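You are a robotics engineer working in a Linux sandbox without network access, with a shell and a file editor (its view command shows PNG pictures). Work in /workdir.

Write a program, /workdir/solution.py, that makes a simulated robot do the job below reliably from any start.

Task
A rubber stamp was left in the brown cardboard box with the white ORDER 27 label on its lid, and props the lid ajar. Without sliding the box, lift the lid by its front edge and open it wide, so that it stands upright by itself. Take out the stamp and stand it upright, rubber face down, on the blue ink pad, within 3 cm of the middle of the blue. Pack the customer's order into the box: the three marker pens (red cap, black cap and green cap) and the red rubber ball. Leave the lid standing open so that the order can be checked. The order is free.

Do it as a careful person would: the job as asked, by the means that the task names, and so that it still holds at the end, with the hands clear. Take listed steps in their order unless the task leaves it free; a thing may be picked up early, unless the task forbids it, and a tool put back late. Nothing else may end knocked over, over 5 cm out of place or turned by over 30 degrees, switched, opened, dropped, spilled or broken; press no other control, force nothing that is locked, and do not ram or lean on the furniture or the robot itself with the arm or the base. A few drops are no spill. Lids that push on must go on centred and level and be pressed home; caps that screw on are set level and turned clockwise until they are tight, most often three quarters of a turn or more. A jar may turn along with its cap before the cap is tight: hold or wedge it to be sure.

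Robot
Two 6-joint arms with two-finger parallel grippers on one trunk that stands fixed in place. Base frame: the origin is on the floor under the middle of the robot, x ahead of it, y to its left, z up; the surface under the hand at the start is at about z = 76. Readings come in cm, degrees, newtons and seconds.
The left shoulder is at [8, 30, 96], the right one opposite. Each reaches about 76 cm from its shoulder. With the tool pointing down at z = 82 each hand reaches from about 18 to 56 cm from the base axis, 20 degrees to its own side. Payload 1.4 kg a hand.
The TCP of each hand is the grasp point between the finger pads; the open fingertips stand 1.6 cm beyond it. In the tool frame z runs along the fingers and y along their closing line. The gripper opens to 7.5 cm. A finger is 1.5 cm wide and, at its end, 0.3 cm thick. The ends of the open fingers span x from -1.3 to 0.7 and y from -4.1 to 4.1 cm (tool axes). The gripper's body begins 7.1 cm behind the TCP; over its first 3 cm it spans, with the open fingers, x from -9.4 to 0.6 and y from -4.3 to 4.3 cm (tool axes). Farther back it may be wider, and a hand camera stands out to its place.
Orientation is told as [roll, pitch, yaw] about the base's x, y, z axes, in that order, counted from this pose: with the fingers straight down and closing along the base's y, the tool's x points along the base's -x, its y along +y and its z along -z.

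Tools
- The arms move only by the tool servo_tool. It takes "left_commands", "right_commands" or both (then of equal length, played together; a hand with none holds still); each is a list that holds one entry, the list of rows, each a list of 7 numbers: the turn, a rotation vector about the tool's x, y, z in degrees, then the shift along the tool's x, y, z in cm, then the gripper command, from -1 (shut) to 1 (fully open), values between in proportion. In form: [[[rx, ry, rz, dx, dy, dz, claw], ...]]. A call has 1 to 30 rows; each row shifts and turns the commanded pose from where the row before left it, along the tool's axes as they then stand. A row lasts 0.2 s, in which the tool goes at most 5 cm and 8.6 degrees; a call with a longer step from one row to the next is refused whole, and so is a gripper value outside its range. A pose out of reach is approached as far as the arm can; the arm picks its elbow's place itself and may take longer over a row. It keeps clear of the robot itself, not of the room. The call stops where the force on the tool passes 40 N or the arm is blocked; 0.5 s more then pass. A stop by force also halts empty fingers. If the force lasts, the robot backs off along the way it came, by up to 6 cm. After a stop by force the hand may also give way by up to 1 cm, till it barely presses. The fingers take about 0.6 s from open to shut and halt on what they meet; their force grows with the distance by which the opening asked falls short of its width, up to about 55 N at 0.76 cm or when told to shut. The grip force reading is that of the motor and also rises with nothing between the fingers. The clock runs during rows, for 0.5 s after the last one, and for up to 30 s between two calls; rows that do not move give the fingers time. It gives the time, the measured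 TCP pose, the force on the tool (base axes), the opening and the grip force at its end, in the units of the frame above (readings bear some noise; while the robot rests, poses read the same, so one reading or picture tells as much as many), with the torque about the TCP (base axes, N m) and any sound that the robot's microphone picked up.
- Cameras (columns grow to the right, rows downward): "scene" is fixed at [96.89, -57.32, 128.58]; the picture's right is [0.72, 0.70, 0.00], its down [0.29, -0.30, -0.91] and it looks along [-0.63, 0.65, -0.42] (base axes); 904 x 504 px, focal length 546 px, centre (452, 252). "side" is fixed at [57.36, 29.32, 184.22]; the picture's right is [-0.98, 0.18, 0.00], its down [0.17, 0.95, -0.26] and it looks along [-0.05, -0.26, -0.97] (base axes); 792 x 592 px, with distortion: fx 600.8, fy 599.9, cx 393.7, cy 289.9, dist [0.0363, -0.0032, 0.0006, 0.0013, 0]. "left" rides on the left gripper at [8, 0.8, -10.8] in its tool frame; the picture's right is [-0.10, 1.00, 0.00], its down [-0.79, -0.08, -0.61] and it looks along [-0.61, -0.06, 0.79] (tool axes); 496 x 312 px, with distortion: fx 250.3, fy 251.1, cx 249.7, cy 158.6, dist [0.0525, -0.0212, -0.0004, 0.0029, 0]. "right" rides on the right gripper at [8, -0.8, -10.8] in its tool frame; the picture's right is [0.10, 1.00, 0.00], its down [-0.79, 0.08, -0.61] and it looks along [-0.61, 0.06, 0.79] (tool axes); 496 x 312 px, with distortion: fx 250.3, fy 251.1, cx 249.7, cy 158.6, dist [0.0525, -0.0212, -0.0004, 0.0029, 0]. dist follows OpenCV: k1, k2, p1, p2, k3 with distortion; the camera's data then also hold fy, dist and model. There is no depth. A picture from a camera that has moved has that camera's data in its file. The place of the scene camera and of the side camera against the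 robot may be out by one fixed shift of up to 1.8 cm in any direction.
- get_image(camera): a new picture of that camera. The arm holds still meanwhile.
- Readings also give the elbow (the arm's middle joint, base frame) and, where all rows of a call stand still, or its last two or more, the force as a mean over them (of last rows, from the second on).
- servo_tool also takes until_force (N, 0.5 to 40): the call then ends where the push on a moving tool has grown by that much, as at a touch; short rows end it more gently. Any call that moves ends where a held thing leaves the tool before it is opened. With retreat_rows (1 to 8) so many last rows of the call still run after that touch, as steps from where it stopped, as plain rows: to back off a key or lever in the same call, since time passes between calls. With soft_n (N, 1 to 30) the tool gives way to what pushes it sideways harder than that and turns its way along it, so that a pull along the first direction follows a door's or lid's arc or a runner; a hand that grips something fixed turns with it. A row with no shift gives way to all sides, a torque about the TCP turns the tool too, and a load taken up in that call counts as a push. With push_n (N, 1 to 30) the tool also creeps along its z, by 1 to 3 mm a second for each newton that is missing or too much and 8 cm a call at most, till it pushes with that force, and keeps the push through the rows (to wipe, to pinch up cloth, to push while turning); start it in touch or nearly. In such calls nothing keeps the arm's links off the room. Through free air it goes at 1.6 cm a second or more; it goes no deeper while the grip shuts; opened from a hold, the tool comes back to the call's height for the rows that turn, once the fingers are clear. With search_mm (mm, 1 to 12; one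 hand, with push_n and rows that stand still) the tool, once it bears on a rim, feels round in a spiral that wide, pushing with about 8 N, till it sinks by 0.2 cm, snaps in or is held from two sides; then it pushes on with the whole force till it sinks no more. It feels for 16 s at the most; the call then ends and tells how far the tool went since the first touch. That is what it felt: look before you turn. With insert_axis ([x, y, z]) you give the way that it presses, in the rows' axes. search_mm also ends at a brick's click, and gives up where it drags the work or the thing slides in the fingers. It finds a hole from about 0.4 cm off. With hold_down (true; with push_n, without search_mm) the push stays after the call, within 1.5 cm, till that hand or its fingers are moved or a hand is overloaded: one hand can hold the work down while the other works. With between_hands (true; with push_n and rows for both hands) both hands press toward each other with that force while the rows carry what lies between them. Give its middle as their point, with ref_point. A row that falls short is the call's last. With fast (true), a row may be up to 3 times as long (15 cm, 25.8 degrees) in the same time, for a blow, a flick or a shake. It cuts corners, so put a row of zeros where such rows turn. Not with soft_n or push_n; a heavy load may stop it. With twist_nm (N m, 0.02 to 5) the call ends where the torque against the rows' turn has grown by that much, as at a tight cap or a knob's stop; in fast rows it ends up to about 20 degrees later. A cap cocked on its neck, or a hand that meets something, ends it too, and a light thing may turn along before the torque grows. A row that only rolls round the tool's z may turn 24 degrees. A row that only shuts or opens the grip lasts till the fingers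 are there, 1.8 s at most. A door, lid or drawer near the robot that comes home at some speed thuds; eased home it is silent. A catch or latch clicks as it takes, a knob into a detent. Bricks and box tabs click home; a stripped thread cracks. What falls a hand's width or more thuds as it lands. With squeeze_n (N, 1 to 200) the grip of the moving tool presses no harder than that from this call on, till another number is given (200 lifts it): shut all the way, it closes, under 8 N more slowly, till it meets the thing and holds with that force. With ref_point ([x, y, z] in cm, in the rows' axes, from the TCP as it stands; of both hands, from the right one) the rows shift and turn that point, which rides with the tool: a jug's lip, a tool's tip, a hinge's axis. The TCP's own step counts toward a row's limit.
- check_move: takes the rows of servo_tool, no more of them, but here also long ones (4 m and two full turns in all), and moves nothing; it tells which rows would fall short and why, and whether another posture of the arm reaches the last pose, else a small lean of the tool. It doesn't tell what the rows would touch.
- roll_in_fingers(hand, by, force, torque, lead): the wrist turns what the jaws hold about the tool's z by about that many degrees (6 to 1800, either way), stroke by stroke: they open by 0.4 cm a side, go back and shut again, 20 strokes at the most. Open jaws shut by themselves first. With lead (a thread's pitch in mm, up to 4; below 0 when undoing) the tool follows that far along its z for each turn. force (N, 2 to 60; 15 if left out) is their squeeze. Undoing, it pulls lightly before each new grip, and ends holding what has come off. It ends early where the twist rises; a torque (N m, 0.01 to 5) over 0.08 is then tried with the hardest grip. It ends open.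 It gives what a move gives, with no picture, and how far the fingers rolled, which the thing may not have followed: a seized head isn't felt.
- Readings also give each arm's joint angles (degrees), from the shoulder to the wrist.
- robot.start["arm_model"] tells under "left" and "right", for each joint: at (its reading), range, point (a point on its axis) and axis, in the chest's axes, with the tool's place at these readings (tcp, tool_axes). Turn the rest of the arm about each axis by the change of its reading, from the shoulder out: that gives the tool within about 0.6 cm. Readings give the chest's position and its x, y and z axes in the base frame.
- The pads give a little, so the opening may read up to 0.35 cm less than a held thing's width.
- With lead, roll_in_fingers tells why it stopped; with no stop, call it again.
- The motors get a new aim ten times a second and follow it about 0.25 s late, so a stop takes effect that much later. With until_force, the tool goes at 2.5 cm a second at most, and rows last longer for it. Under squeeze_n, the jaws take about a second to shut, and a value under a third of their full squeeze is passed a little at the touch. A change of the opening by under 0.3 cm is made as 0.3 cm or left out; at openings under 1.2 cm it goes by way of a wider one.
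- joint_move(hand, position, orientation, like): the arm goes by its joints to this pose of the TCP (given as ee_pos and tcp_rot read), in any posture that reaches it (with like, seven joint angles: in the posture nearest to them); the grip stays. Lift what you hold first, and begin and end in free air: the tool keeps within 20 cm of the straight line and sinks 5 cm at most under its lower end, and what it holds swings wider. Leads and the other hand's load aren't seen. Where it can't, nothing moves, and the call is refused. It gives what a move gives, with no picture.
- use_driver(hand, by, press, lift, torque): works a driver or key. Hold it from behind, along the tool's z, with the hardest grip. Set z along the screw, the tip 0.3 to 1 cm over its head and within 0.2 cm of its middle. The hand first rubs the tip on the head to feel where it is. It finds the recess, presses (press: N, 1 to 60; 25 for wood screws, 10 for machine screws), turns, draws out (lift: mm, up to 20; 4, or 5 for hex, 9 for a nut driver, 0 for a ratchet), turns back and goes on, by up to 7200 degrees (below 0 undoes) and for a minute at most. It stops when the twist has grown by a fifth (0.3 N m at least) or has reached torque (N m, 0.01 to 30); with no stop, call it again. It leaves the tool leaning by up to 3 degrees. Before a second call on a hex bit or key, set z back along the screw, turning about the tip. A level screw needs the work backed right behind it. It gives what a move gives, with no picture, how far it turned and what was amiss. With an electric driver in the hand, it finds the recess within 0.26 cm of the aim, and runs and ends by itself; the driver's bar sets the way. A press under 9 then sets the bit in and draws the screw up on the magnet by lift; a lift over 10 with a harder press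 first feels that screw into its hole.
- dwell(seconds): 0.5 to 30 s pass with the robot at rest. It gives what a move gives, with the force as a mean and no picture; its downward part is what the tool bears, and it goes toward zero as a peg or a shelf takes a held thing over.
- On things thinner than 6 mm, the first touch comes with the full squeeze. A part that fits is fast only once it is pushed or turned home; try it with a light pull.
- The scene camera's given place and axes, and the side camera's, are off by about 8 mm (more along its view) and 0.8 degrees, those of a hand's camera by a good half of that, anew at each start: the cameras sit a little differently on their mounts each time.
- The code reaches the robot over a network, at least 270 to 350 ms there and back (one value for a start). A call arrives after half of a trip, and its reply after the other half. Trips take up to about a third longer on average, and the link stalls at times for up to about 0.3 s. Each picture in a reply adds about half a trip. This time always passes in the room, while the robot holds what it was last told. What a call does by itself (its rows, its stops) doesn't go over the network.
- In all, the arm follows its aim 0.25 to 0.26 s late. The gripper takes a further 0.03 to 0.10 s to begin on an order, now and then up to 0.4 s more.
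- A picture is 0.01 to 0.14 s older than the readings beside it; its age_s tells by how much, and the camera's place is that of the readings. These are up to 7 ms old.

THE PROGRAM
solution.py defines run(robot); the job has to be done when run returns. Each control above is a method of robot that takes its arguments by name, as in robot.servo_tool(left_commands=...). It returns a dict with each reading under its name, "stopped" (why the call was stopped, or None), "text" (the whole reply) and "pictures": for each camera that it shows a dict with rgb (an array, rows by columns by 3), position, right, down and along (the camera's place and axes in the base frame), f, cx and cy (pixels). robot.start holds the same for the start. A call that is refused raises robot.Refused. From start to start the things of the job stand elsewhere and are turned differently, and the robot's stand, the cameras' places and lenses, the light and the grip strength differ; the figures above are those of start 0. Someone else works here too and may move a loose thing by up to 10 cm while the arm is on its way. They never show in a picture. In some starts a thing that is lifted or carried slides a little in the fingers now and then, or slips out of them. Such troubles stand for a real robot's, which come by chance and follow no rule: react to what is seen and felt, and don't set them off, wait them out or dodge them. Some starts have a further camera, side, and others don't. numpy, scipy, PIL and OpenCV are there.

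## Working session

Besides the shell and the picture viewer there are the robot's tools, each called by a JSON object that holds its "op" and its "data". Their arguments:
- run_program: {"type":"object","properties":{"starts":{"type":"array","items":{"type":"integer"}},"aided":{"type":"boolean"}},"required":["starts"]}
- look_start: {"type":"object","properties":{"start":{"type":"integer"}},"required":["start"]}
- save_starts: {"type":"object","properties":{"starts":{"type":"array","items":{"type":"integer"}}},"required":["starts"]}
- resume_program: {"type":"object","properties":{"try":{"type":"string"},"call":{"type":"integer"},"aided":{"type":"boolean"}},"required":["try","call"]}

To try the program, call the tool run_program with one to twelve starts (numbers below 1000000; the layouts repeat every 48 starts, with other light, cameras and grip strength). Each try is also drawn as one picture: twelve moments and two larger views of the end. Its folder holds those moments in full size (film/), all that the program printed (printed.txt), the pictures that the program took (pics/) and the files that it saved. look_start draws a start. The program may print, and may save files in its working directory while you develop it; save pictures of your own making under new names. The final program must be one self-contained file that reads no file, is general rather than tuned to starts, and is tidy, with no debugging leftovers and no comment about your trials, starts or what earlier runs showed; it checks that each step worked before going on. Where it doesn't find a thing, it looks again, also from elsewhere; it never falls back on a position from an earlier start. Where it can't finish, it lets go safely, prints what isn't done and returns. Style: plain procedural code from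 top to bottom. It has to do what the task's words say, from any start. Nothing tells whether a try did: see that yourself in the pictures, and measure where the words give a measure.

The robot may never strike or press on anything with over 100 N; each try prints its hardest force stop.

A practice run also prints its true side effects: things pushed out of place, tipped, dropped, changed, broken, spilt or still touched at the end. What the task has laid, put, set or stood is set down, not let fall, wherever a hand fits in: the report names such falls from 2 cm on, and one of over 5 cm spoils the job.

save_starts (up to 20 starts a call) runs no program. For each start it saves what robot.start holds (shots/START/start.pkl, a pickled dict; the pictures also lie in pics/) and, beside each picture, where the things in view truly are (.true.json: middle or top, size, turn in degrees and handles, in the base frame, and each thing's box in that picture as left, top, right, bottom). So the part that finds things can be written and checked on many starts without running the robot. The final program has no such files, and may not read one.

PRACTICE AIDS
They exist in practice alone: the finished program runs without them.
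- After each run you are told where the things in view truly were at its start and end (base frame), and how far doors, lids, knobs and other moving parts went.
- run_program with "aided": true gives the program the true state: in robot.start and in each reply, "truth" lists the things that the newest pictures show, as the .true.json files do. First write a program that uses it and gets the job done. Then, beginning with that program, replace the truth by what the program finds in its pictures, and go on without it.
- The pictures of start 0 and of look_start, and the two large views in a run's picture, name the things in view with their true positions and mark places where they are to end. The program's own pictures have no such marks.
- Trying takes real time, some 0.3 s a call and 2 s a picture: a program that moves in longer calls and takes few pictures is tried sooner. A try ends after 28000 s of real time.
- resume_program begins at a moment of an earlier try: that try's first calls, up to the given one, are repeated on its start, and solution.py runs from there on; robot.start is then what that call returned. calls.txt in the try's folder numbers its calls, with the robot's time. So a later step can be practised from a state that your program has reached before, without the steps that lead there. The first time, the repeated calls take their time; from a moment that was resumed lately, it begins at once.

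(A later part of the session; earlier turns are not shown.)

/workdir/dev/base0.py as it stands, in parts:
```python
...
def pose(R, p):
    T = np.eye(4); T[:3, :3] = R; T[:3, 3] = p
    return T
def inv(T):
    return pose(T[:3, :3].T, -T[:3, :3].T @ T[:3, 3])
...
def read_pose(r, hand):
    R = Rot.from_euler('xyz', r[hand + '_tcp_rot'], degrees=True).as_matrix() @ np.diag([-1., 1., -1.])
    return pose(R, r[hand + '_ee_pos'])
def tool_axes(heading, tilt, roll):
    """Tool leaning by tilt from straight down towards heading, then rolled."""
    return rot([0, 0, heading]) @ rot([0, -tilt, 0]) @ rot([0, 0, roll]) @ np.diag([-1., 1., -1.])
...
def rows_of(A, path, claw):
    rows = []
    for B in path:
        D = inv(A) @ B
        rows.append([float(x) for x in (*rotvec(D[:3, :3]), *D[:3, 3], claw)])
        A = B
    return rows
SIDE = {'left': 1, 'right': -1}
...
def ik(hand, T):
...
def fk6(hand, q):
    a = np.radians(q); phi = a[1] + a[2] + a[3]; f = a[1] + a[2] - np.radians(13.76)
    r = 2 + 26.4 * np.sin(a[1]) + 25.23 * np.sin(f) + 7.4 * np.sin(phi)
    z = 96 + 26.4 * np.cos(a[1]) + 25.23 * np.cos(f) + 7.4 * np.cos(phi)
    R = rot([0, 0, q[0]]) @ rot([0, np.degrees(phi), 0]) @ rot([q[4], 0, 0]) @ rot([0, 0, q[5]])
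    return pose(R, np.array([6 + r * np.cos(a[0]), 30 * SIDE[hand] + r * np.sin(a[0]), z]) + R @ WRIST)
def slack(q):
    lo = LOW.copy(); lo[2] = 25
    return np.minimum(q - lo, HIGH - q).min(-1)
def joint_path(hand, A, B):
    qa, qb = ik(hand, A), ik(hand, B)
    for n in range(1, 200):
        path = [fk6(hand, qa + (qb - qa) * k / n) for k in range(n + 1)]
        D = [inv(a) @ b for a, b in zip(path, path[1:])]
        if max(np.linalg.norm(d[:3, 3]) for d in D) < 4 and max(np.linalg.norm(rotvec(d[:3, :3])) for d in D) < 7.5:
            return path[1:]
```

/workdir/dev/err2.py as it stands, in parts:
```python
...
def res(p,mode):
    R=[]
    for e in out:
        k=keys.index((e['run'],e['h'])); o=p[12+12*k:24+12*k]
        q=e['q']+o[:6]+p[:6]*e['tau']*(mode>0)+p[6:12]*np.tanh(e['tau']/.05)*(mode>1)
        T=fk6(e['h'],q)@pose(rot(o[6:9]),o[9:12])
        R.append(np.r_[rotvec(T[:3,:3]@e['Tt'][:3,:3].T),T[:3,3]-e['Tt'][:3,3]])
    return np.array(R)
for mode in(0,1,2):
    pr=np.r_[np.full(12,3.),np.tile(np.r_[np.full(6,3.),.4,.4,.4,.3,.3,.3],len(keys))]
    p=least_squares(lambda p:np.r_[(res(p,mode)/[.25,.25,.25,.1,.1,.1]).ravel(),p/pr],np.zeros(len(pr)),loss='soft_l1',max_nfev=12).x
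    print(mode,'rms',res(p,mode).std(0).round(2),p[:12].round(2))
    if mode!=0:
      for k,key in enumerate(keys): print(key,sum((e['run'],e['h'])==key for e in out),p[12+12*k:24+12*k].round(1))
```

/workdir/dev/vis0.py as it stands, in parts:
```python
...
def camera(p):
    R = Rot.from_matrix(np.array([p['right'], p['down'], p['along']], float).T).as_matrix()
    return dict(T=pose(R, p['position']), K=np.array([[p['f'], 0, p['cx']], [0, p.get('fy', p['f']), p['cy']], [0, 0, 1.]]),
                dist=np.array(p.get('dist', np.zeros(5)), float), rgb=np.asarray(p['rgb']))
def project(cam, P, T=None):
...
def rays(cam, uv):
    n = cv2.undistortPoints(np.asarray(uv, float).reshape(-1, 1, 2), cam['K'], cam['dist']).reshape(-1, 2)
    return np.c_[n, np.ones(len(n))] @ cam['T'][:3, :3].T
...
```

```bash
cd /workdir/dev; python3 - <<'E'
import re
s=open('err2.py').read()
s=s[:s.index('for mode in')]+'''
for mode in(0,1,2):
    pr=np.r_[np.full(12,3.),np.tile(np.r_[np.full(6,3.),.35,.35,.35,.25,.25,.25],len(keys))]
    f=lambda p:np.r_[(res(p,mode)/[.25,.25,.25,.1,.1,.1]).ravel(),p/pr]
    p=np.zeros(len(pr))
    for it in range(2):
        r=f(p); J=np.array([(f(p+e*1e-3)-r)/1e-3 for e in np.eye(len(p))]).T; d=p*0; w=np.ones(len(r))
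        for k in range(20):
            d=-np.linalg.solve(J.T@(J*w[:,None]),J.T@(w*r)); w=1/(1+((r+J@d)/2)**2); w[-len(p):]=1
        p=p+d
    print(mode,'mad',(1.48*np.median(np.abs(res(p,mode)),0)).round(2),'rms',res(p,mode).std(0).round(2),p[:12].round(2))
    if mode==2:
      for k,key in enumerate(keys): print(key,sum((e['run'],e['h'])==key for e in out),p[12+12*k:24+12*k].round(1))
print(np.mean([e['tau'] for e in out],0),np.std([e['tau'] for e in out],0))
'''
open('err2.py','w').write(s)
E
python3 err2.py
```

```text
0 mad [0.21 0.13 0.24 0.1  0.11 0.15] rms [0.33 0.41 0.26 0.29 0.17 0.3 ] [0. 0. 0. 0. 0. 0. 0. 0. 0. 0. 0. 0.]
1 mad [0.21 0.18 0.22 0.09 0.11 0.12] rms [0.31 0.4  0.26 0.28 0.16 0.3 ] [-0.   -0.    0.02  0.44 -0.66 -0.94  0.    0.    0.    0.    0.    0.  ]
2 mad [0.18 0.17 0.2  0.09 0.11 0.12] rms [0.31 0.4  0.26 0.27 0.16 0.3 ] [-0.   -0.    0.08  0.47 -1.97 -0.68  0.    0.03 -1.43 -0.09  0.23 -0.02]
('005_start0', 'left') 11 [ 0.3  2.3 -1.6  4.3 -1.2  4.3 -0.8 -0.3  0.   0.1  0.1 -0.1]
('005_start0', 'right') 18 [-0.6  0.5  0.4  0.9 -1.  -0.9  0.2  0.4 -0.  -0.   0.1 -0.4]
('005_start2', 'left') 12 [ 0.4 -0.8  3.1 -2.3  1.  -1.  -0.1  0.6 -0.   0.1  0.2 -0.7]
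('005_start2', 'right') 20 [ 0.5  0.7  0.4  1.1  1.7  0.8 -0.5 -0.4 -0.   0.4  0.2 -0.1]
('005_start3', 'left') 12 [ 1.7  4.8 -4.   7.6  1.3 -0.2  0.4 -0.3 -0.1 -0.9  0.4  0.6]
('005_start3', 'right') 20 [ 1.1  0.5  0.4  0.3  2.4 -2.3  0.3 -0.1 -0.  -0.3 -0.2  0.6]
[5.15323729e-13 7.36277635e+00 5.02929078e+00 4.41819350e-01
 1.33202247e-03 1.79811962e-03] [3.66810119e-12 3.04603709e+00 2.04048938e-01 2.18556232e-01
 1.28651578e-01 3.72359869e-02]
```

```bash
cd /workdir; cat > dev/e3.py <<'E'
def run(robot):
    r = robot.start; out=open('out.txt','w')
    for h in('right','left'):
        C=read_pose(r,h); q=ik(h,C)
        def go(qn,n,still=0):
            nonlocal r,C,q
            path=[fk6(h,q+(qn-q)*k/n) for k in range(1,n+1)]; path+=[path[-1]]*still
            r=robot.servo_tool(**{h+'_commands':[rows_of(C,path,1)]}); C=path[-1]; d=qn-q; q=qn
            M=read_pose(r,h)
            print(h[0],'%5.1f'%r['time'],n,'step %5.1f'%d[0],'lag',np.round(q-ik(h,M),2),'xyz',np.round(M[:3,3]-C[:3,3],2),'F',r[h+'_wrist_force'],file=out)
        go(np.array([-20.*SIDE[h],20,80,50,10,10]),10)
        e=np.array([1,1,-1,1,1,1.])
        for s,n in[(4,3),(0,3),(.3,1),(.3,1),(-.3,1),(-.3,1),(-.3,1),(-.3,1),(-.3,1),(-.3,1),(-4,12),(4,2),(-4,2),(4,12)]: go(q+e*s,n)
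        go(np.array([-20.*SIDE[h],55,40,35,-30,-60]),20)
        for s,n in[(3,3),(-3,3),(3,3),(-3,3)]: go(q+e*s,n)
        go(np.array([0.,20,80,70,0,0]),20)
    out.close()
E
cat dev/base0.py dev/e3.py > solution.py
```

```text
(no output)
```

{"op": "run_program", "data": {"starts": [3]}}

```text
start 3: the program ran to its end; ended at 76 s after 42 calls; force stops 0; side effects: none; picture: runs/006_start3/film.png
truly, at the start (base frame, cm): box lid middle [60.3, -5.0, 82.3], turned to 7.7 degrees (shut 0.0, open 98.0); ink pad top [50.2, 37.9, 77.5], turned -36.0 degrees; marker pen middle [42.0, 17.0, 76.9], turned 0.0 degrees; marker pen middle [52.0, 19.0, 76.9], turned -115.0 degrees; marker pen middle [46.0, -25.0, 76.9], turned 0.0 degrees; rubber ball middle [37.2, 23.5, 78.2], turned -57.0 degrees; ink pad middle [52.3, 40.8, 76.9], turned -36.0 degrees; lid right flap middle [62.8, 30.9, 76.1], turned to -0.0 degrees (shut 73.0, open 0.0); lid right flap middle [63.3, 30.4, 76.3], turned to -0.0 degrees (shut 73.0, open 0.0); lid right corner tab middle [62.7, 17.3, 76.1], turned to 0.0 degrees (shut 85.0, open 0.0); lid right corner tab middle [63.3, 16.8, 76.3], turned to 0.0 degrees (shut 85.0, open 0.0); box lid middle [46.9, -59.4, 93.6], turned to -0.0 degrees (shut 0.0, open 98.0); lid right back tab middle [63.4, 45.2, 76.3], turned to 0.0 degrees (shut 88.0, open 0.0); lid right back tab middle [63.1, 45.7, 76.1], turned to 0.0 degrees (shut 88.0, open 0.0); box lid middle [47.0, -60.3, 87.2], turned to -0.0 degrees (shut 0.0, open 98.0); box lid middle [47.2, -59.6, 80.8], turned to -0.0 degrees (shut 0.0, open 98.0)
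truly, at the end (base frame, cm): box lid middle [60.3, -5.0, 82.3], turned to 7.7 degrees (shut 0.0, open 98.0); ink pad top [50.2, 37.9, 77.5], turned -36.0 degrees; marker pen middle [42.0, 17.0, 76.9], turned 0.0 degrees; marker pen middle [52.0, 19.0, 76.9], turned -115.0 degrees; marker pen middle [46.0, -25.0, 76.9], turned 0.0 degrees; rubber ball middle [37.2, 23.5, 78.2], turned -57.0 degrees; ink pad middle [52.3, 40.8, 76.9], turned -36.0 degrees; lid right flap middle [62.8, 30.9, 76.1], turned to -0.0 degrees (shut 73.0, open 0.0); lid right flap middle [63.3, 30.4, 76.3], turned to -0.0 degrees (shut 73.0, open 0.0); box lid middle [46.9, -59.4, 93.6], turned to -0.0 degrees (shut 0.0, open 98.0); box lid middle [47.1, -60.3, 100.1], turned to -0.0 degrees (shut 0.0, open 98.0); takeaway box middle [46.6, -59.4, 91.8], turned 177.0 degrees; takeaway box middle [46.7, -60.3, 98.2], turned 176.0 degrees; takeaway box middle [46.3, -58.4, 111.1], turned 176.0 degrees; takeaway box middle [46.5, -60.8, 104.6], turned 177.0 degrees; lid right corner tab middle [62.7, 17.3, 76.1], turned to 0.0 degrees (shut 85.0, open 0.0)
truly, parts that move: box lid turns from 0 (shut) to 98 (open) degrees: 7.7 at the start, 7.7 to 7.7 on the way, 7.7 at the end; lid right flap turns from 73 (shut) to 0 (open) degrees: -0 at the start, -0 to -0 on the way, -0 at the end; lid right flap turns from 73 (shut) to 0 (open) degrees: -0 at the start, -0 to -0 on the way, -0 at the end; lid right corner tab turns from 85 (shut) to 0 (open) degrees: 0 at the start, 0 to 0 on the way, 0 at the end; lid right corner tab turns from 85 (shut) to 0 (open) degrees: 0 at the start, 0 to 0 on the way, 0 at the end; box lid turns from 0 (shut) to 98 (open) degrees: -0 at the start, -0 to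 -0 on the way, -0 at the end; lid right back tab turns from 88 (shut) to 0 (open) degrees: 0 at the start, 0 to 0 on the way, 0 at the end; lid right back tab turns from 88 (shut) to 0 (open) degrees: 0 at the start, 0 to 0 on the way, 0 at the end
```

```bash
cd /workdir; cat runs/006_start3/out.txt | sed 's/  */ /g' | cut -c1-110
```

```text
r 2.7 10 step 20.3 lag [ 0.24 -0.8 -0.34 -0.72 0.57 0.23] xyz [-0.34 -0.16 -0.9 ] F [-0.1, -1.1, -3.1]
r 4.1 3 step 4.0 lag [ 0.31 0.48 -0.45 0.3 0.6 0.25] xyz [-0.04 -0.11 0.11] F [-3.8, -3.0, -1.7]
r 5.5 3 step 0.0 lag [ 0.3 0.45 -0.38 0.26 0.6 0.24] xyz [-0.03 -0.1 0.12] F [-4.9, -2.4, -2.2]
r 6.5 1 step 0.3 lag [ 0.44 0.72 -0.61 0.49 0.83 0.39] xyz [-0.01 -0.15 0.21] F [-4.5, -2.7, -1.4]
r 7.5 1 step 0.3 lag [ 0.31 0.55 -0.34 0.23 0.4 0.23] xyz [-0. -0.16 0.23] F [-3.2, -3.2, -0.9]
r 8.5 1 step -0.3 lag [ 0.02 0.26 -0.05 -0.06 0.11 -0.06] xyz [-0.05 -0. 0.15] F [-3.6, -2.3, -1.2]
r 9.6 1 step -0.3 lag [-0.09 0.04 0.11 -0.2 -0.22 -0.36] xyz [-0.05 0.02 0.07] F [1.7, 0.8, 1.4]
r 10.6 1 step -0.3 lag [-0.22 -0.35 0.49 -0.21 0. -0.28] xyz [ 0.05 0.23 -0.01] F [3.9, 3.1, 2.1]
r 11.6 1 step -0.3 lag [-0.25 -0.55 0.48 -0.36 -0.25 -0.35] xyz [ 0.01 0.17 -0.17] F [0.9, 2.2, 0.3]
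r 12.7 1 step -0.3 lag [-0.29 -0.78 0.61 -0.44 -0.2 -0.31] xyz [ 0.02 0.22 -0.28] F [7.3, 4.4, 3.6]
r 13.7 1 step -0.3 lag [-0.31 -0.95 0.57 -0.5 -0.47 -0.36] xyz [ 0.01 0.15 -0.42] F [4.3, 3.4, 1.6]
r 16.9 12 step -4.0 lag [-0.31 -0.95 0.63 -0.69 -0.28 -0.29] xyz [-0.03 0.18 -0.43] F [0.5, 2.0, -0.4]
r 18.1 2 step 4.0 lag [ 0.09 0.67 -0.72 0.46 0.27 0.35] xyz [-0.11 -0.07 0.14] F [-6.9, -4.5, -3.4]
r 19.4 2 step -4.0 lag [-0.5 -0.59 0.21 -0.36 -0.47 -0.35] xyz [-0.1 0.26 -0.36] F [5.9, 3.8, 3.0]
r 22.6 12 step 4.0 lag [ 0.26 0.46 -0.34 0.21 0.47 0.14] xyz [-0.04 -0.1 0.16] F [-6.3, -3.3, -2.7]
r 27.4 20 step -2.8 lag [-0.26 0.73 -0.38 -0.45 -0.42 -0.55] xyz [-0.32 0.09 0.36] F [-15.2, -4.8, -4.0]
r 28.8 3 step 3.0 lag [ 0.07 1.09 -1.13 1.04 0.03 -0.03] xyz [ 0.07 -0.04 0.69] F [-9.1, -4.6, -2.9]
r 30.2 3 step -3.0 lag [-0.11 -1.32 0.27 -0.5 -0.19 -0.19] xyz [-0.08 0.05 -1.42] F [9.9, 4.6, -0.5]
r 31.8 3 step 3.0 lag [ 0.16 0.97 -1.18 0.73 0.16 0.19] xyz [ 0.01 -0.15 0.45] F [-13.7, -5.8, -3.6]
r 33.2 3 step -3.0 lag [-0.12 -0.67 -0.26 -0.14 -0.1 -0.09] xyz [-0.12 0.07 -0.98] F [15.8, 6.9, 3.7]
r 38.0 20 step -20.0 lag [-0.19 -0.89 0.52 0.07 0.27 0.4 ] xyz [ 0.27 0.17 -0.3 ] F [1.8, 1.2, -0.4]
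l 40.9 10 step -19.9 lag [-0.2 -0.78 -0.54 -0.23 0.4 0.58] xyz [-0.16 0.29 -0.93] F [6.1, -2.2, 0.9]
l 42.3 3 step 4.0 lag [ 0.2 0.95 -1.14 1.01 0.43 0.38] xyz [-0.09 -0.04 0.17] F [-1.4, -1.1, -0.1]
l 43.7 3 step 0.0 lag [ 0.21 0.95 -1.16 1.05 0.47 0.48] xyz [-0.08 -0.04 0.16] F [-4.7, 0.1, -1.7]
l 44.7 1 step 0.3 lag [ 0.2 0.62 -0.34 0.17 0.32 0.32] xyz [-0.11 -0.05 0.28] F [-5.8, 1.2, -3.3]
l 45.7 1 step 0.3 lag [ 0.35 0.79 -0.75 0.59 0.58 0.47] xyz [-0.13 -0.11 0.21] F [-5.0, 0.8, -1.5]
l 46.7 1 step -0.3 lag [ 0.1 0.52 -0.42 0.25 0.3 0.22] xyz [-0.08 0.02 0.16] F [-3.3, 0.0, -1.2]
l 47.7 1 step -0.3 lag [ 0.05 0.1 0.08 -0.03 0. -0.03] xyz [ 0. -0.04 0.11] F [-2.5, 1.6, -0.6]
l 48.8 1 step -0.3 lag [-0.2 -0.17 0.34 -0.3 -0.28 -0.28] xyz [0.05 0.09 0.04] F [-0.9, 0.3, -0.4]
l 49.9 1 step -0.3 lag [-0.07 -0.29 -0.35 0.31 0.02 0.01] xyz [ 0.03 0.05 -0.37] F [-0.6, 0.5, -0.3]
l 50.9 1 step -0.3 lag [-0.3 -0.57 -0.03 -0.03 -0.3 -0.32] xyz [ 0.06 0.16 -0.43] F [1.8, 0.5, -0.3]
l 52.1 1 step -0.3 lag [-0.17 -0.51 -0.14 0.21 -0.08 -0.17] xyz [ 0.09 0.1 -0.43] F [8.4, -1.3, 2.1]
l 55.3 12 step -4.0 lag [-0.23 -0.77 0.43 -0.56 -0.2 -0.3 ] xyz [ 0.05 0.14 -0.4 ] F [4.9, -1.9, 1.7]
l 56.5 2 step 4.0 lag [ 0.03 0.93 -0.91 0.68 0.28 0.16] xyz [-0.1 0.08 0.25] F [-7.3, 0.9, -2.8]
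l 57.7 2 step -4.0 lag [-0.14 -0.79 0.54 -0.82 -0.03 -0.23] xyz [-0.02 0.14 -0.39] F [5.8, -2.1, 2.8]
l 60.9 12 step 4.0 lag [ 0.36 0.68 -0.57 0.31 0.66 0.68] xyz [-0.18 -0.09 0.2 ] F [-4.8, 0.8, -2.5]
l 65.7 20 step -2.8 lag [-0.24 0.66 -0.66 0.34 -0.36 -0.35] xyz [-0.02 0.2 0.31] F [9.7, -2.5, 2.3]
l 67.2 3 step 3.0 lag [ 0.18 0.83 -1.34 0.36 0.6 0.39] xyz [-0.22 0.02 0.1 ] F [-8.8, 2.1, -2.5]
l 68.6 3 step -3.0 lag [-0.14 -0.75 0.25 -0.69 -0.3 -0.45] xyz [-0.1 0.13 -0.88] F [10.0, -5.3, 2.0]
l 70.0 3 step 3.0 lag [ 0.03 1.06 -0.17 0.53 0.04 0.06] xyz [ 0.11 -0.05 1.2 ] F [-12.4, 4.2, -2.7]
l 71.4 3 step -3.0 lag [-0.03 -1.11 0.86 -0.95 -0.12 -0.26] xyz [-0.05 0.03 -0.9 ] F [12.4, -5.0, 1.8]
l 76.2 20 step 20.0 lag [ 0.18 -0.44 0.18 0.26 0.28 0.48] xyz [ 0.2 -0.07 -0.18] F [3.5, -0.1, 0.3]
```

```bash
cd /workdir/dev; python3 - <<'E'
from vis0 import *
rows=[]
for run in['005_start0','005_start3']:
    L=pickle.load(open(f'../runs/{run}/log.pkl','rb'))
    ims=[]
    for h in('right','left'):
        A=np.array([e['pic']['rgb'] for e in L if e['hand']==h]).astype(float)
        m=np.percentile(A,85,axis=0)
        ims.append(cv2.resize((255*(m[100:312,30:470,::-1]/255)**.6).astype(np.uint8),None,fx=2,fy=2,interpolation=cv2.INTER_CUBIC))
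    rows.append(np.hstack(ims))
cv2.imwrite('m.png',np.vstack(rows))
E
```

```text
(no output)
```

View /workdir/dev/m.png

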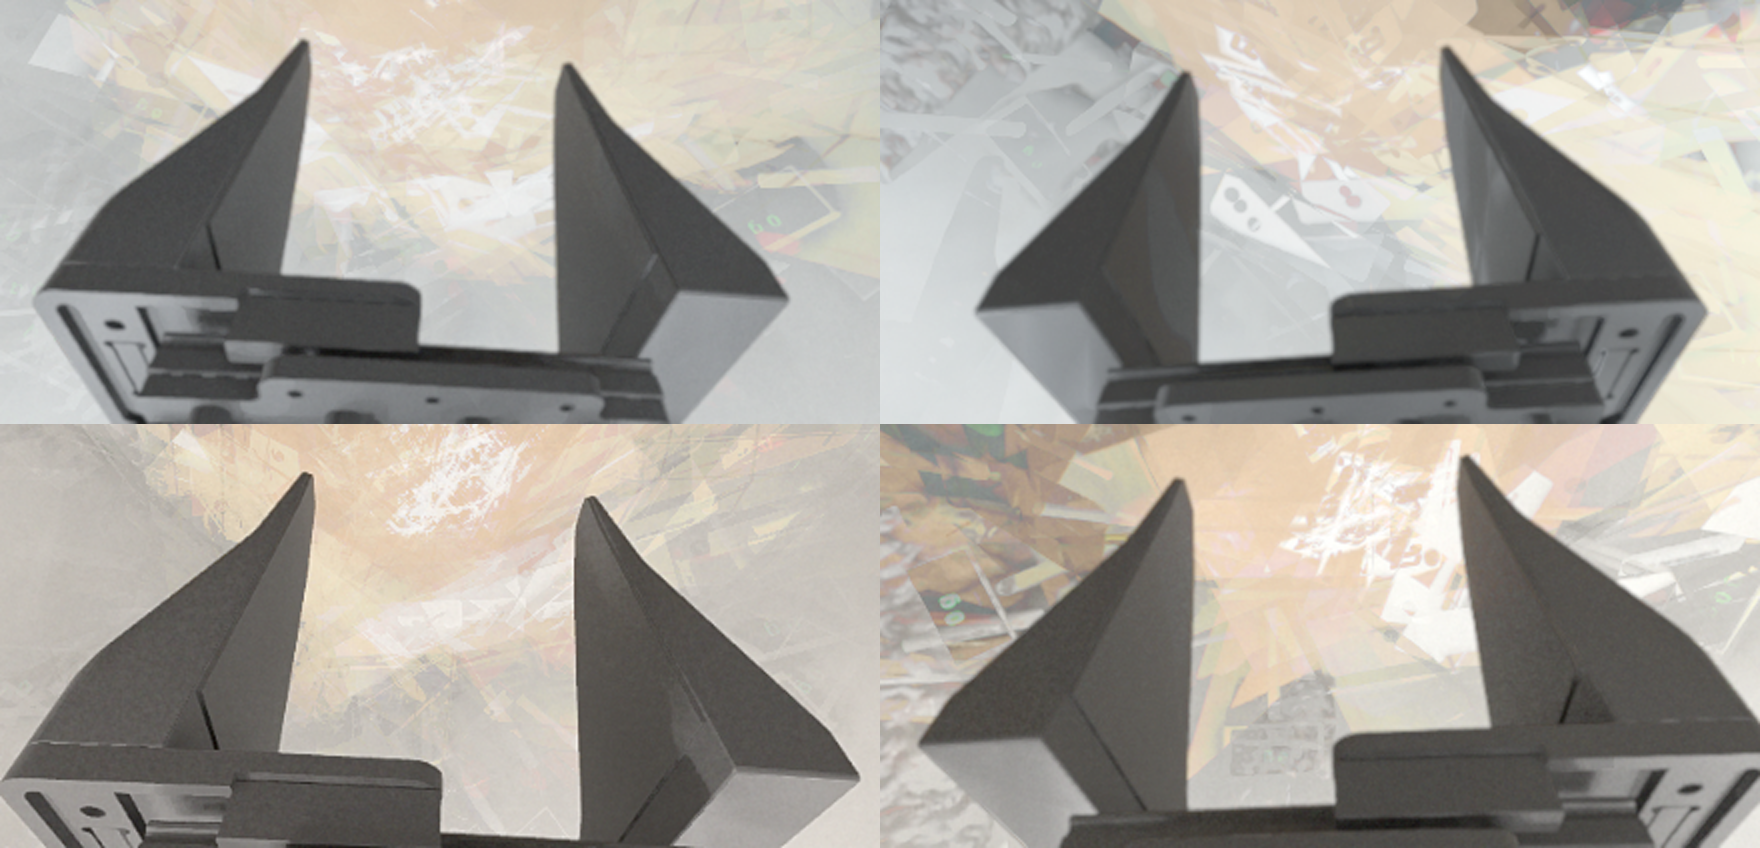

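```bash
cd /workdir; cat > dev/e4.py <<'E'
def run(robot):
    r = robot.start; h='right'; C=read_pose(r,h); log=[]
    for G in(pose(C[:3,:3],C[:3,3]+[0,0,7]),pose(tool_axes(15,15,0),[56,-5,92])):
        path=joint_path(h,C,G); r=robot.servo_tool(right_commands=[rows_of(C,path,1)]); C=G
    for claw in(1,.3,-.4,-1):
        r=robot.servo_tool(right_commands=[[[0,0,0,0,0,0,claw]]*3])
        log.append((r['right_width'],read_pose(r,h),robot.get_image(camera=h)['pictures'][h])); print(claw,r['right_width'],r['right_finger_force'],r['time'])
    pickle.dump(log,open('log.pkl','wb'))
E
cat dev/base0.py dev/e4.py > solution.py
```

```text
(no output)
```

{"op": "run_program", "data": {"starts": [3]}}

```text
start 3: the program ran to its end; ended at 14 s after 10 calls; force stops 0; side effects: none; picture: runs/007_start3/film.png
truly, at the start (base frame, cm): box lid middle [60.3, -5.0, 82.3], turned to 7.7 degrees (shut 0.0, open 98.0); ink pad top [50.2, 37.9, 77.5], turned -36.0 degrees; marker pen middle [42.0, 17.0, 76.9], turned 0.0 degrees; marker pen middle [52.0, 19.0, 76.9], turned -115.0 degrees; marker pen middle [46.0, -25.0, 76.9], turned 0.0 degrees; rubber ball middle [37.2, 23.5, 78.2], turned -57.0 degrees; ink pad middle [52.3, 40.8, 76.9], turned -36.0 degrees; lid right flap middle [62.8, 30.9, 76.1], turned to -0.0 degrees (shut 73.0, open 0.0); lid right flap middle [63.3, 30.4, 76.3], turned to -0.0 degrees (shut 73.0, open 0.0); lid right corner tab middle [62.7, 17.3, 76.1], turned to 0.0 degrees (shut 85.0, open 0.0); lid right corner tab middle [63.3, 16.8, 76.3], turned to 0.0 degrees (shut 85.0, open 0.0); box lid middle [46.9, -59.4, 93.6], turned to -0.0 degrees (shut 0.0, open 98.0); lid right back tab middle [63.4, 45.2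, 76.3], turned to 0.0 degrees (shut 88.0, open 0.0); lid right back tab middle [63.1, 45.7, 76.1], turned to 0.0 degrees (shut 88.0, open 0.0); box lid middle [47.0, -60.3, 87.2], turned to -0.0 degrees (shut 0.0, open 98.0); box lid middle [47.2, -59.6, 80.8], turned to -0.0 degrees (shut 0.0, open 98.0)
truly, at the end (base frame, cm): box lid middle [60.3, -5.0, 82.3], turned to 7.7 degrees (shut 0.0, open 98.0); ink pad top [50.2, 37.9, 77.5], turned -36.0 degrees; marker pen middle [42.0, 17.0, 76.9], turned 0.0 degrees; marker pen middle [52.0, 19.0, 76.9], turned -115.0 degrees; marker pen middle [46.0, -25.0, 76.9], turned 0.0 degrees; rubber ball middle [37.2, 23.5, 78.2], turned -57.0 degrees; ink pad middle [52.3, 40.8, 76.9], turned -36.0 degrees; lid right flap middle [62.8, 30.9, 76.1], turned to -0.0 degrees (shut 73.0, open 0.0); lid right flap middle [63.3, 30.4, 76.3], turned to -0.0 degrees (shut 73.0, open 0.0); lid right corner tab middle [62.7, 17.3, 76.1], turned to 0.0 degrees (shut 85.0, open 0.0); lid right corner tab middle [63.3, 16.8, 76.3], turned to 0.0 degrees (shut 85.0, open 0.0); lid right back tab middle [63.4, 45.2, 76.3], turned to 0.0 degrees (shut 88.0, open 0.0); lid right back tab middle [63.1, 45.7, 76.1], turned to 0.0 degrees (shut 88.0, open 0.0); lid top flap middle [77.7, 31.2, 76.3], turned to 0.0 degrees (shut 82.0, open 0.0); order box middle [59.9, -5.0, 78.9], turned 0.0 degrees; tray right flap middle [64.0, 61.0, 76.3], turned to -0.0 degrees (shut 90.0, open 0.0)
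truly, parts that move: box lid turns from 0 (shut) to 98 (open) degrees: 7.7 at the start, 7.7 to 7.7 on the way, 7.7 at the end; lid right flap turns from 73 (shut) to 0 (open) degrees: -0 at the start, -0 to -0 on the way, -0 at the end; lid right flap turns from 73 (shut) to 0 (open) degrees: -0 at the start, -0 to -0 on the way, -0 at the end; lid right corner tab turns from 85 (shut) to 0 (open) degrees: 0 at the start, 0 to 0 on the way, 0 at the end; lid right corner tab turns from 85 (shut) to 0 (open) degrees: 0 at the start, 0 to 0 on the way, 0 at the end; box lid turns from 0 (shut) to 98 (open) degrees: -0 at the start, -0 to -0 on the way, -0 at the end; lid right back tab turns from 88 (shut) to 0 (open) degrees: 0 at the start, 0 to 0 on the way, 0 at the end; lid right back tab turns from 88 (shut) to 0 (open) degrees: 0 at the start, 0 to 0 on the way, 0 at the end
1 7.5 0.0 6.7
0.3 4.89 0.1 8.8
-0.4 2.31 0.1 10.9
-1 0.0 41.6 12.9
```

```bash
cd /workdir/dev; python3 - <<'E'
from vis0 import *
L=pickle.load(open('../runs/007_start3/log.pkl','rb'))
ims=[]
for w,T,p in L:
    im=cv2.resize((255*(p['rgb'][100:312,20:470,::-1]/255)**.6).astype(np.uint8),None,fx=2,fy=2,interpolation=cv2.INTER_CUBIC); ims.append(im)
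cv2.imwrite('m.png',np.vstack([np.hstack(ims[:2]),np.hstack(ims[2:])])); print({k:v for k,v in p.items() if k!='rgb'})
E
```

```text
{'position': array([ 37.46, -13.07, 119.1 ]), 'right': array([-0.4089,  0.907 ,  0.1003]), 'down': array([-0.5897, -0.3466,  0.7295]), 'along': array([0.6965, 0.2391, 0.6766]), 'f': 250.3, 'cx': 249.7, 'cy': 158.6, 'fy': 251.1, 'dist': array([ 0.0525, -0.0212, -0.0004,  0.0029,  0.    ]), 'model': 'radial', 'age_s': 0.091}
```

View /workdir/dev/m.png

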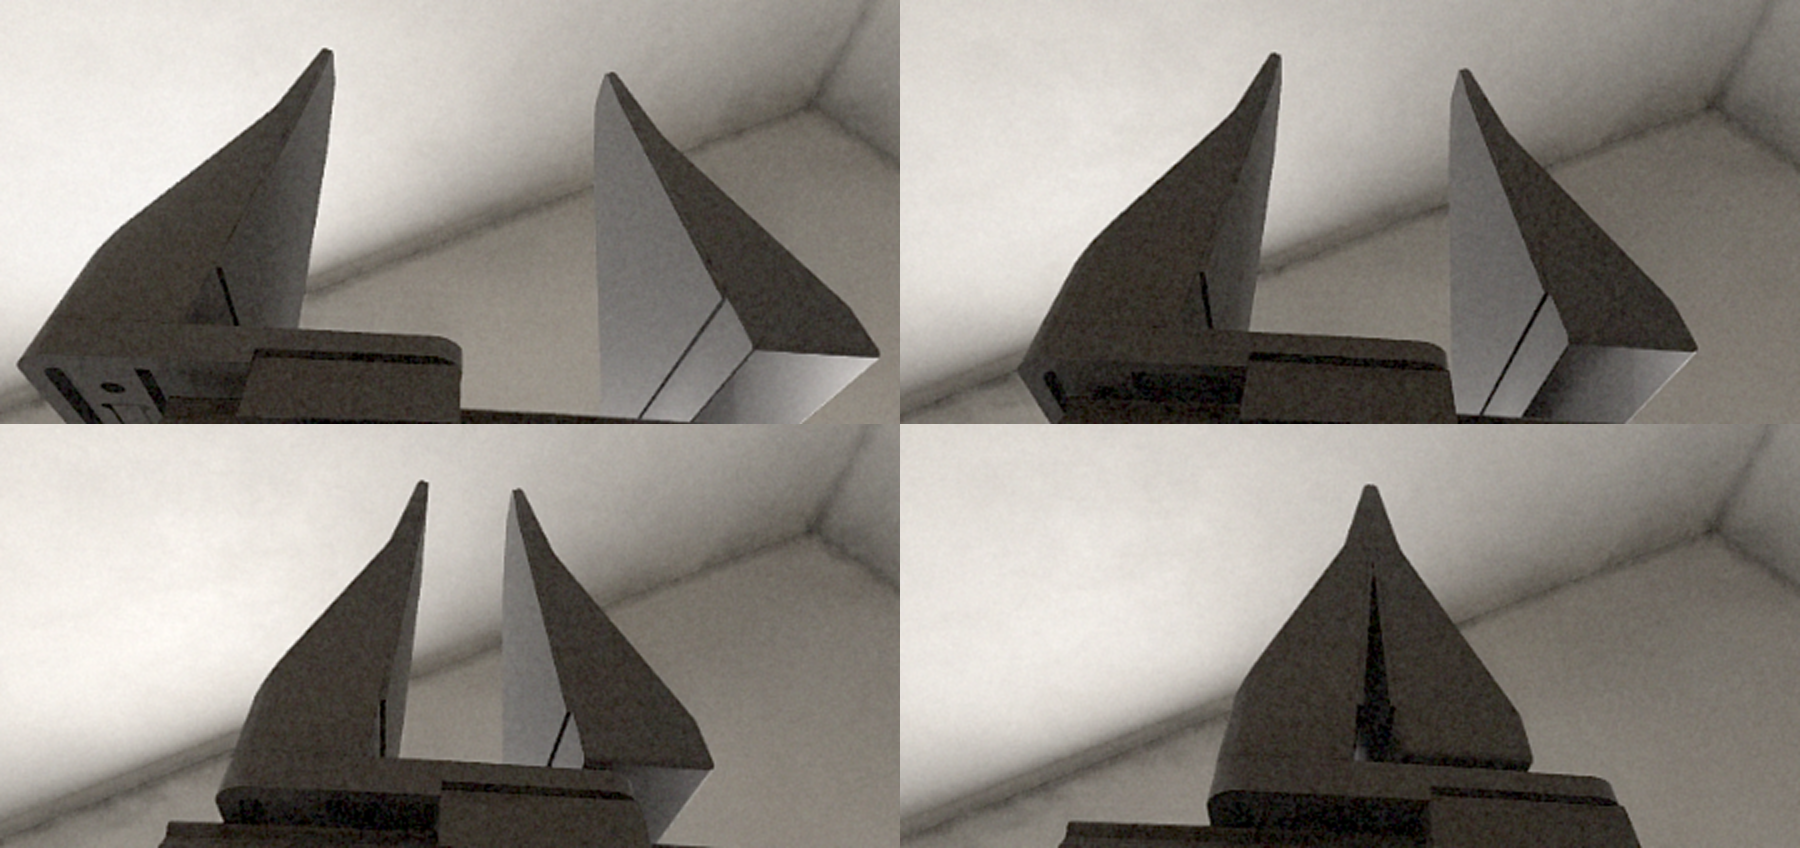

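```bash
cd /workdir/dev; cat > fing.py <<'E'
from vis0 import *
from scipy.optimize import least_squares
print(slack(ik('right',pose(tool_axes(15,15,0),[56,-5,92]))))
L=pickle.load(open('../runs/007_start3/log.pkl','rb'))
W=[l[0] for l in L]; c=camera(L[0][2]); c['T']=inv(L[0][1])@c['T']
px=lambda a:np.array(a)/2+[19.75,99.75]
obs={'Rapex':(1,[(611,72),(565,69),(517,65)]),'Rknee':(1,[(664,139),(610,134),(556,130)]),'Rout':(1,[(848,305),(773,302),(695,294),(620,291)]),
'Rbase':(1,[(879,355),(797,350),(714,344),(633,340)]),'Rin':(1,[(595,105),(551,102),(508,99)]),'Rridge':(1,[(724,297),(647,293),(570,288)]),'Rridge2':(1,[(753,347),(668,344),(585,341)]),
'Lapex':(-1,[(327,49),(375,53),(422,57)]),'Lknee':(-1,[(278,105),(335,110),(390,116)]),'Lout':(-1,[(100,247),(180,259),(258,267),(338,269)]),'Lbase':(-1,[(18,365),(118,368),(217,375),(308,380)]),
'Lin':(-1,[(334,80),(380,85),(426,88)]),'Lridge':(-1,[(219,267),(302,272),(384,277)]),'Lrack':(-1,[(461,350),(548,355),(634,362),(717,365)])}
for n,(k,o) in obs.items():
    R=least_squares(lambda P:np.concatenate([project(c,P+[0,k*w/2,0])-px(u) for w,u in zip(W,o)]),[0,0,0.]); print(n,R.x.round(2),np.abs(R.fun).max().round(1))
for k,u,y in[(1,(601,400),3.75+.2),(-1,(300,320),-3.75+.2)]:
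    d=rays(c,px(u))[0]; o=c['T'][:3,3]; print(k,(o+d*(y-o[1])/d[1]).round(2))
E
python3 fing.py
```

```text
-92.18681407990285
Rapex [0.99 0.25 0.77] 0.4
Rknee [ 0.77  0.98 -1.68] 0.3
Rout [ 1.08  2.45 -6.13] 1.2
Rbase [ 1.03  2.45 -6.91] 1.3
Rin [-0.38  0.23  1.11] 0.2
Rridge [ 0.88  0.51 -6.  ] 0.5
Rridge2 [ 0.87  0.59 -6.86] 1.3
Lapex [ 0.8  -0.05  1.08] 0.0
Lknee [ 0.71 -0.65 -1.5 ] 0.7
Lout [ 0.75 -2.27 -5.77] 3.7
Lbase [ 0.77 -2.29 -7.56] 1.6
Lin [-0.1   0.11  0.91] 0.3
Lridge [ 0.92 -0.26 -6.02] 0.4
Lrack [ 0.96  3.56 -7.2 ] 1.4
1 [-5.    3.95 -5.11]
-1 [-3.32 -3.55 -4.4 ]
```

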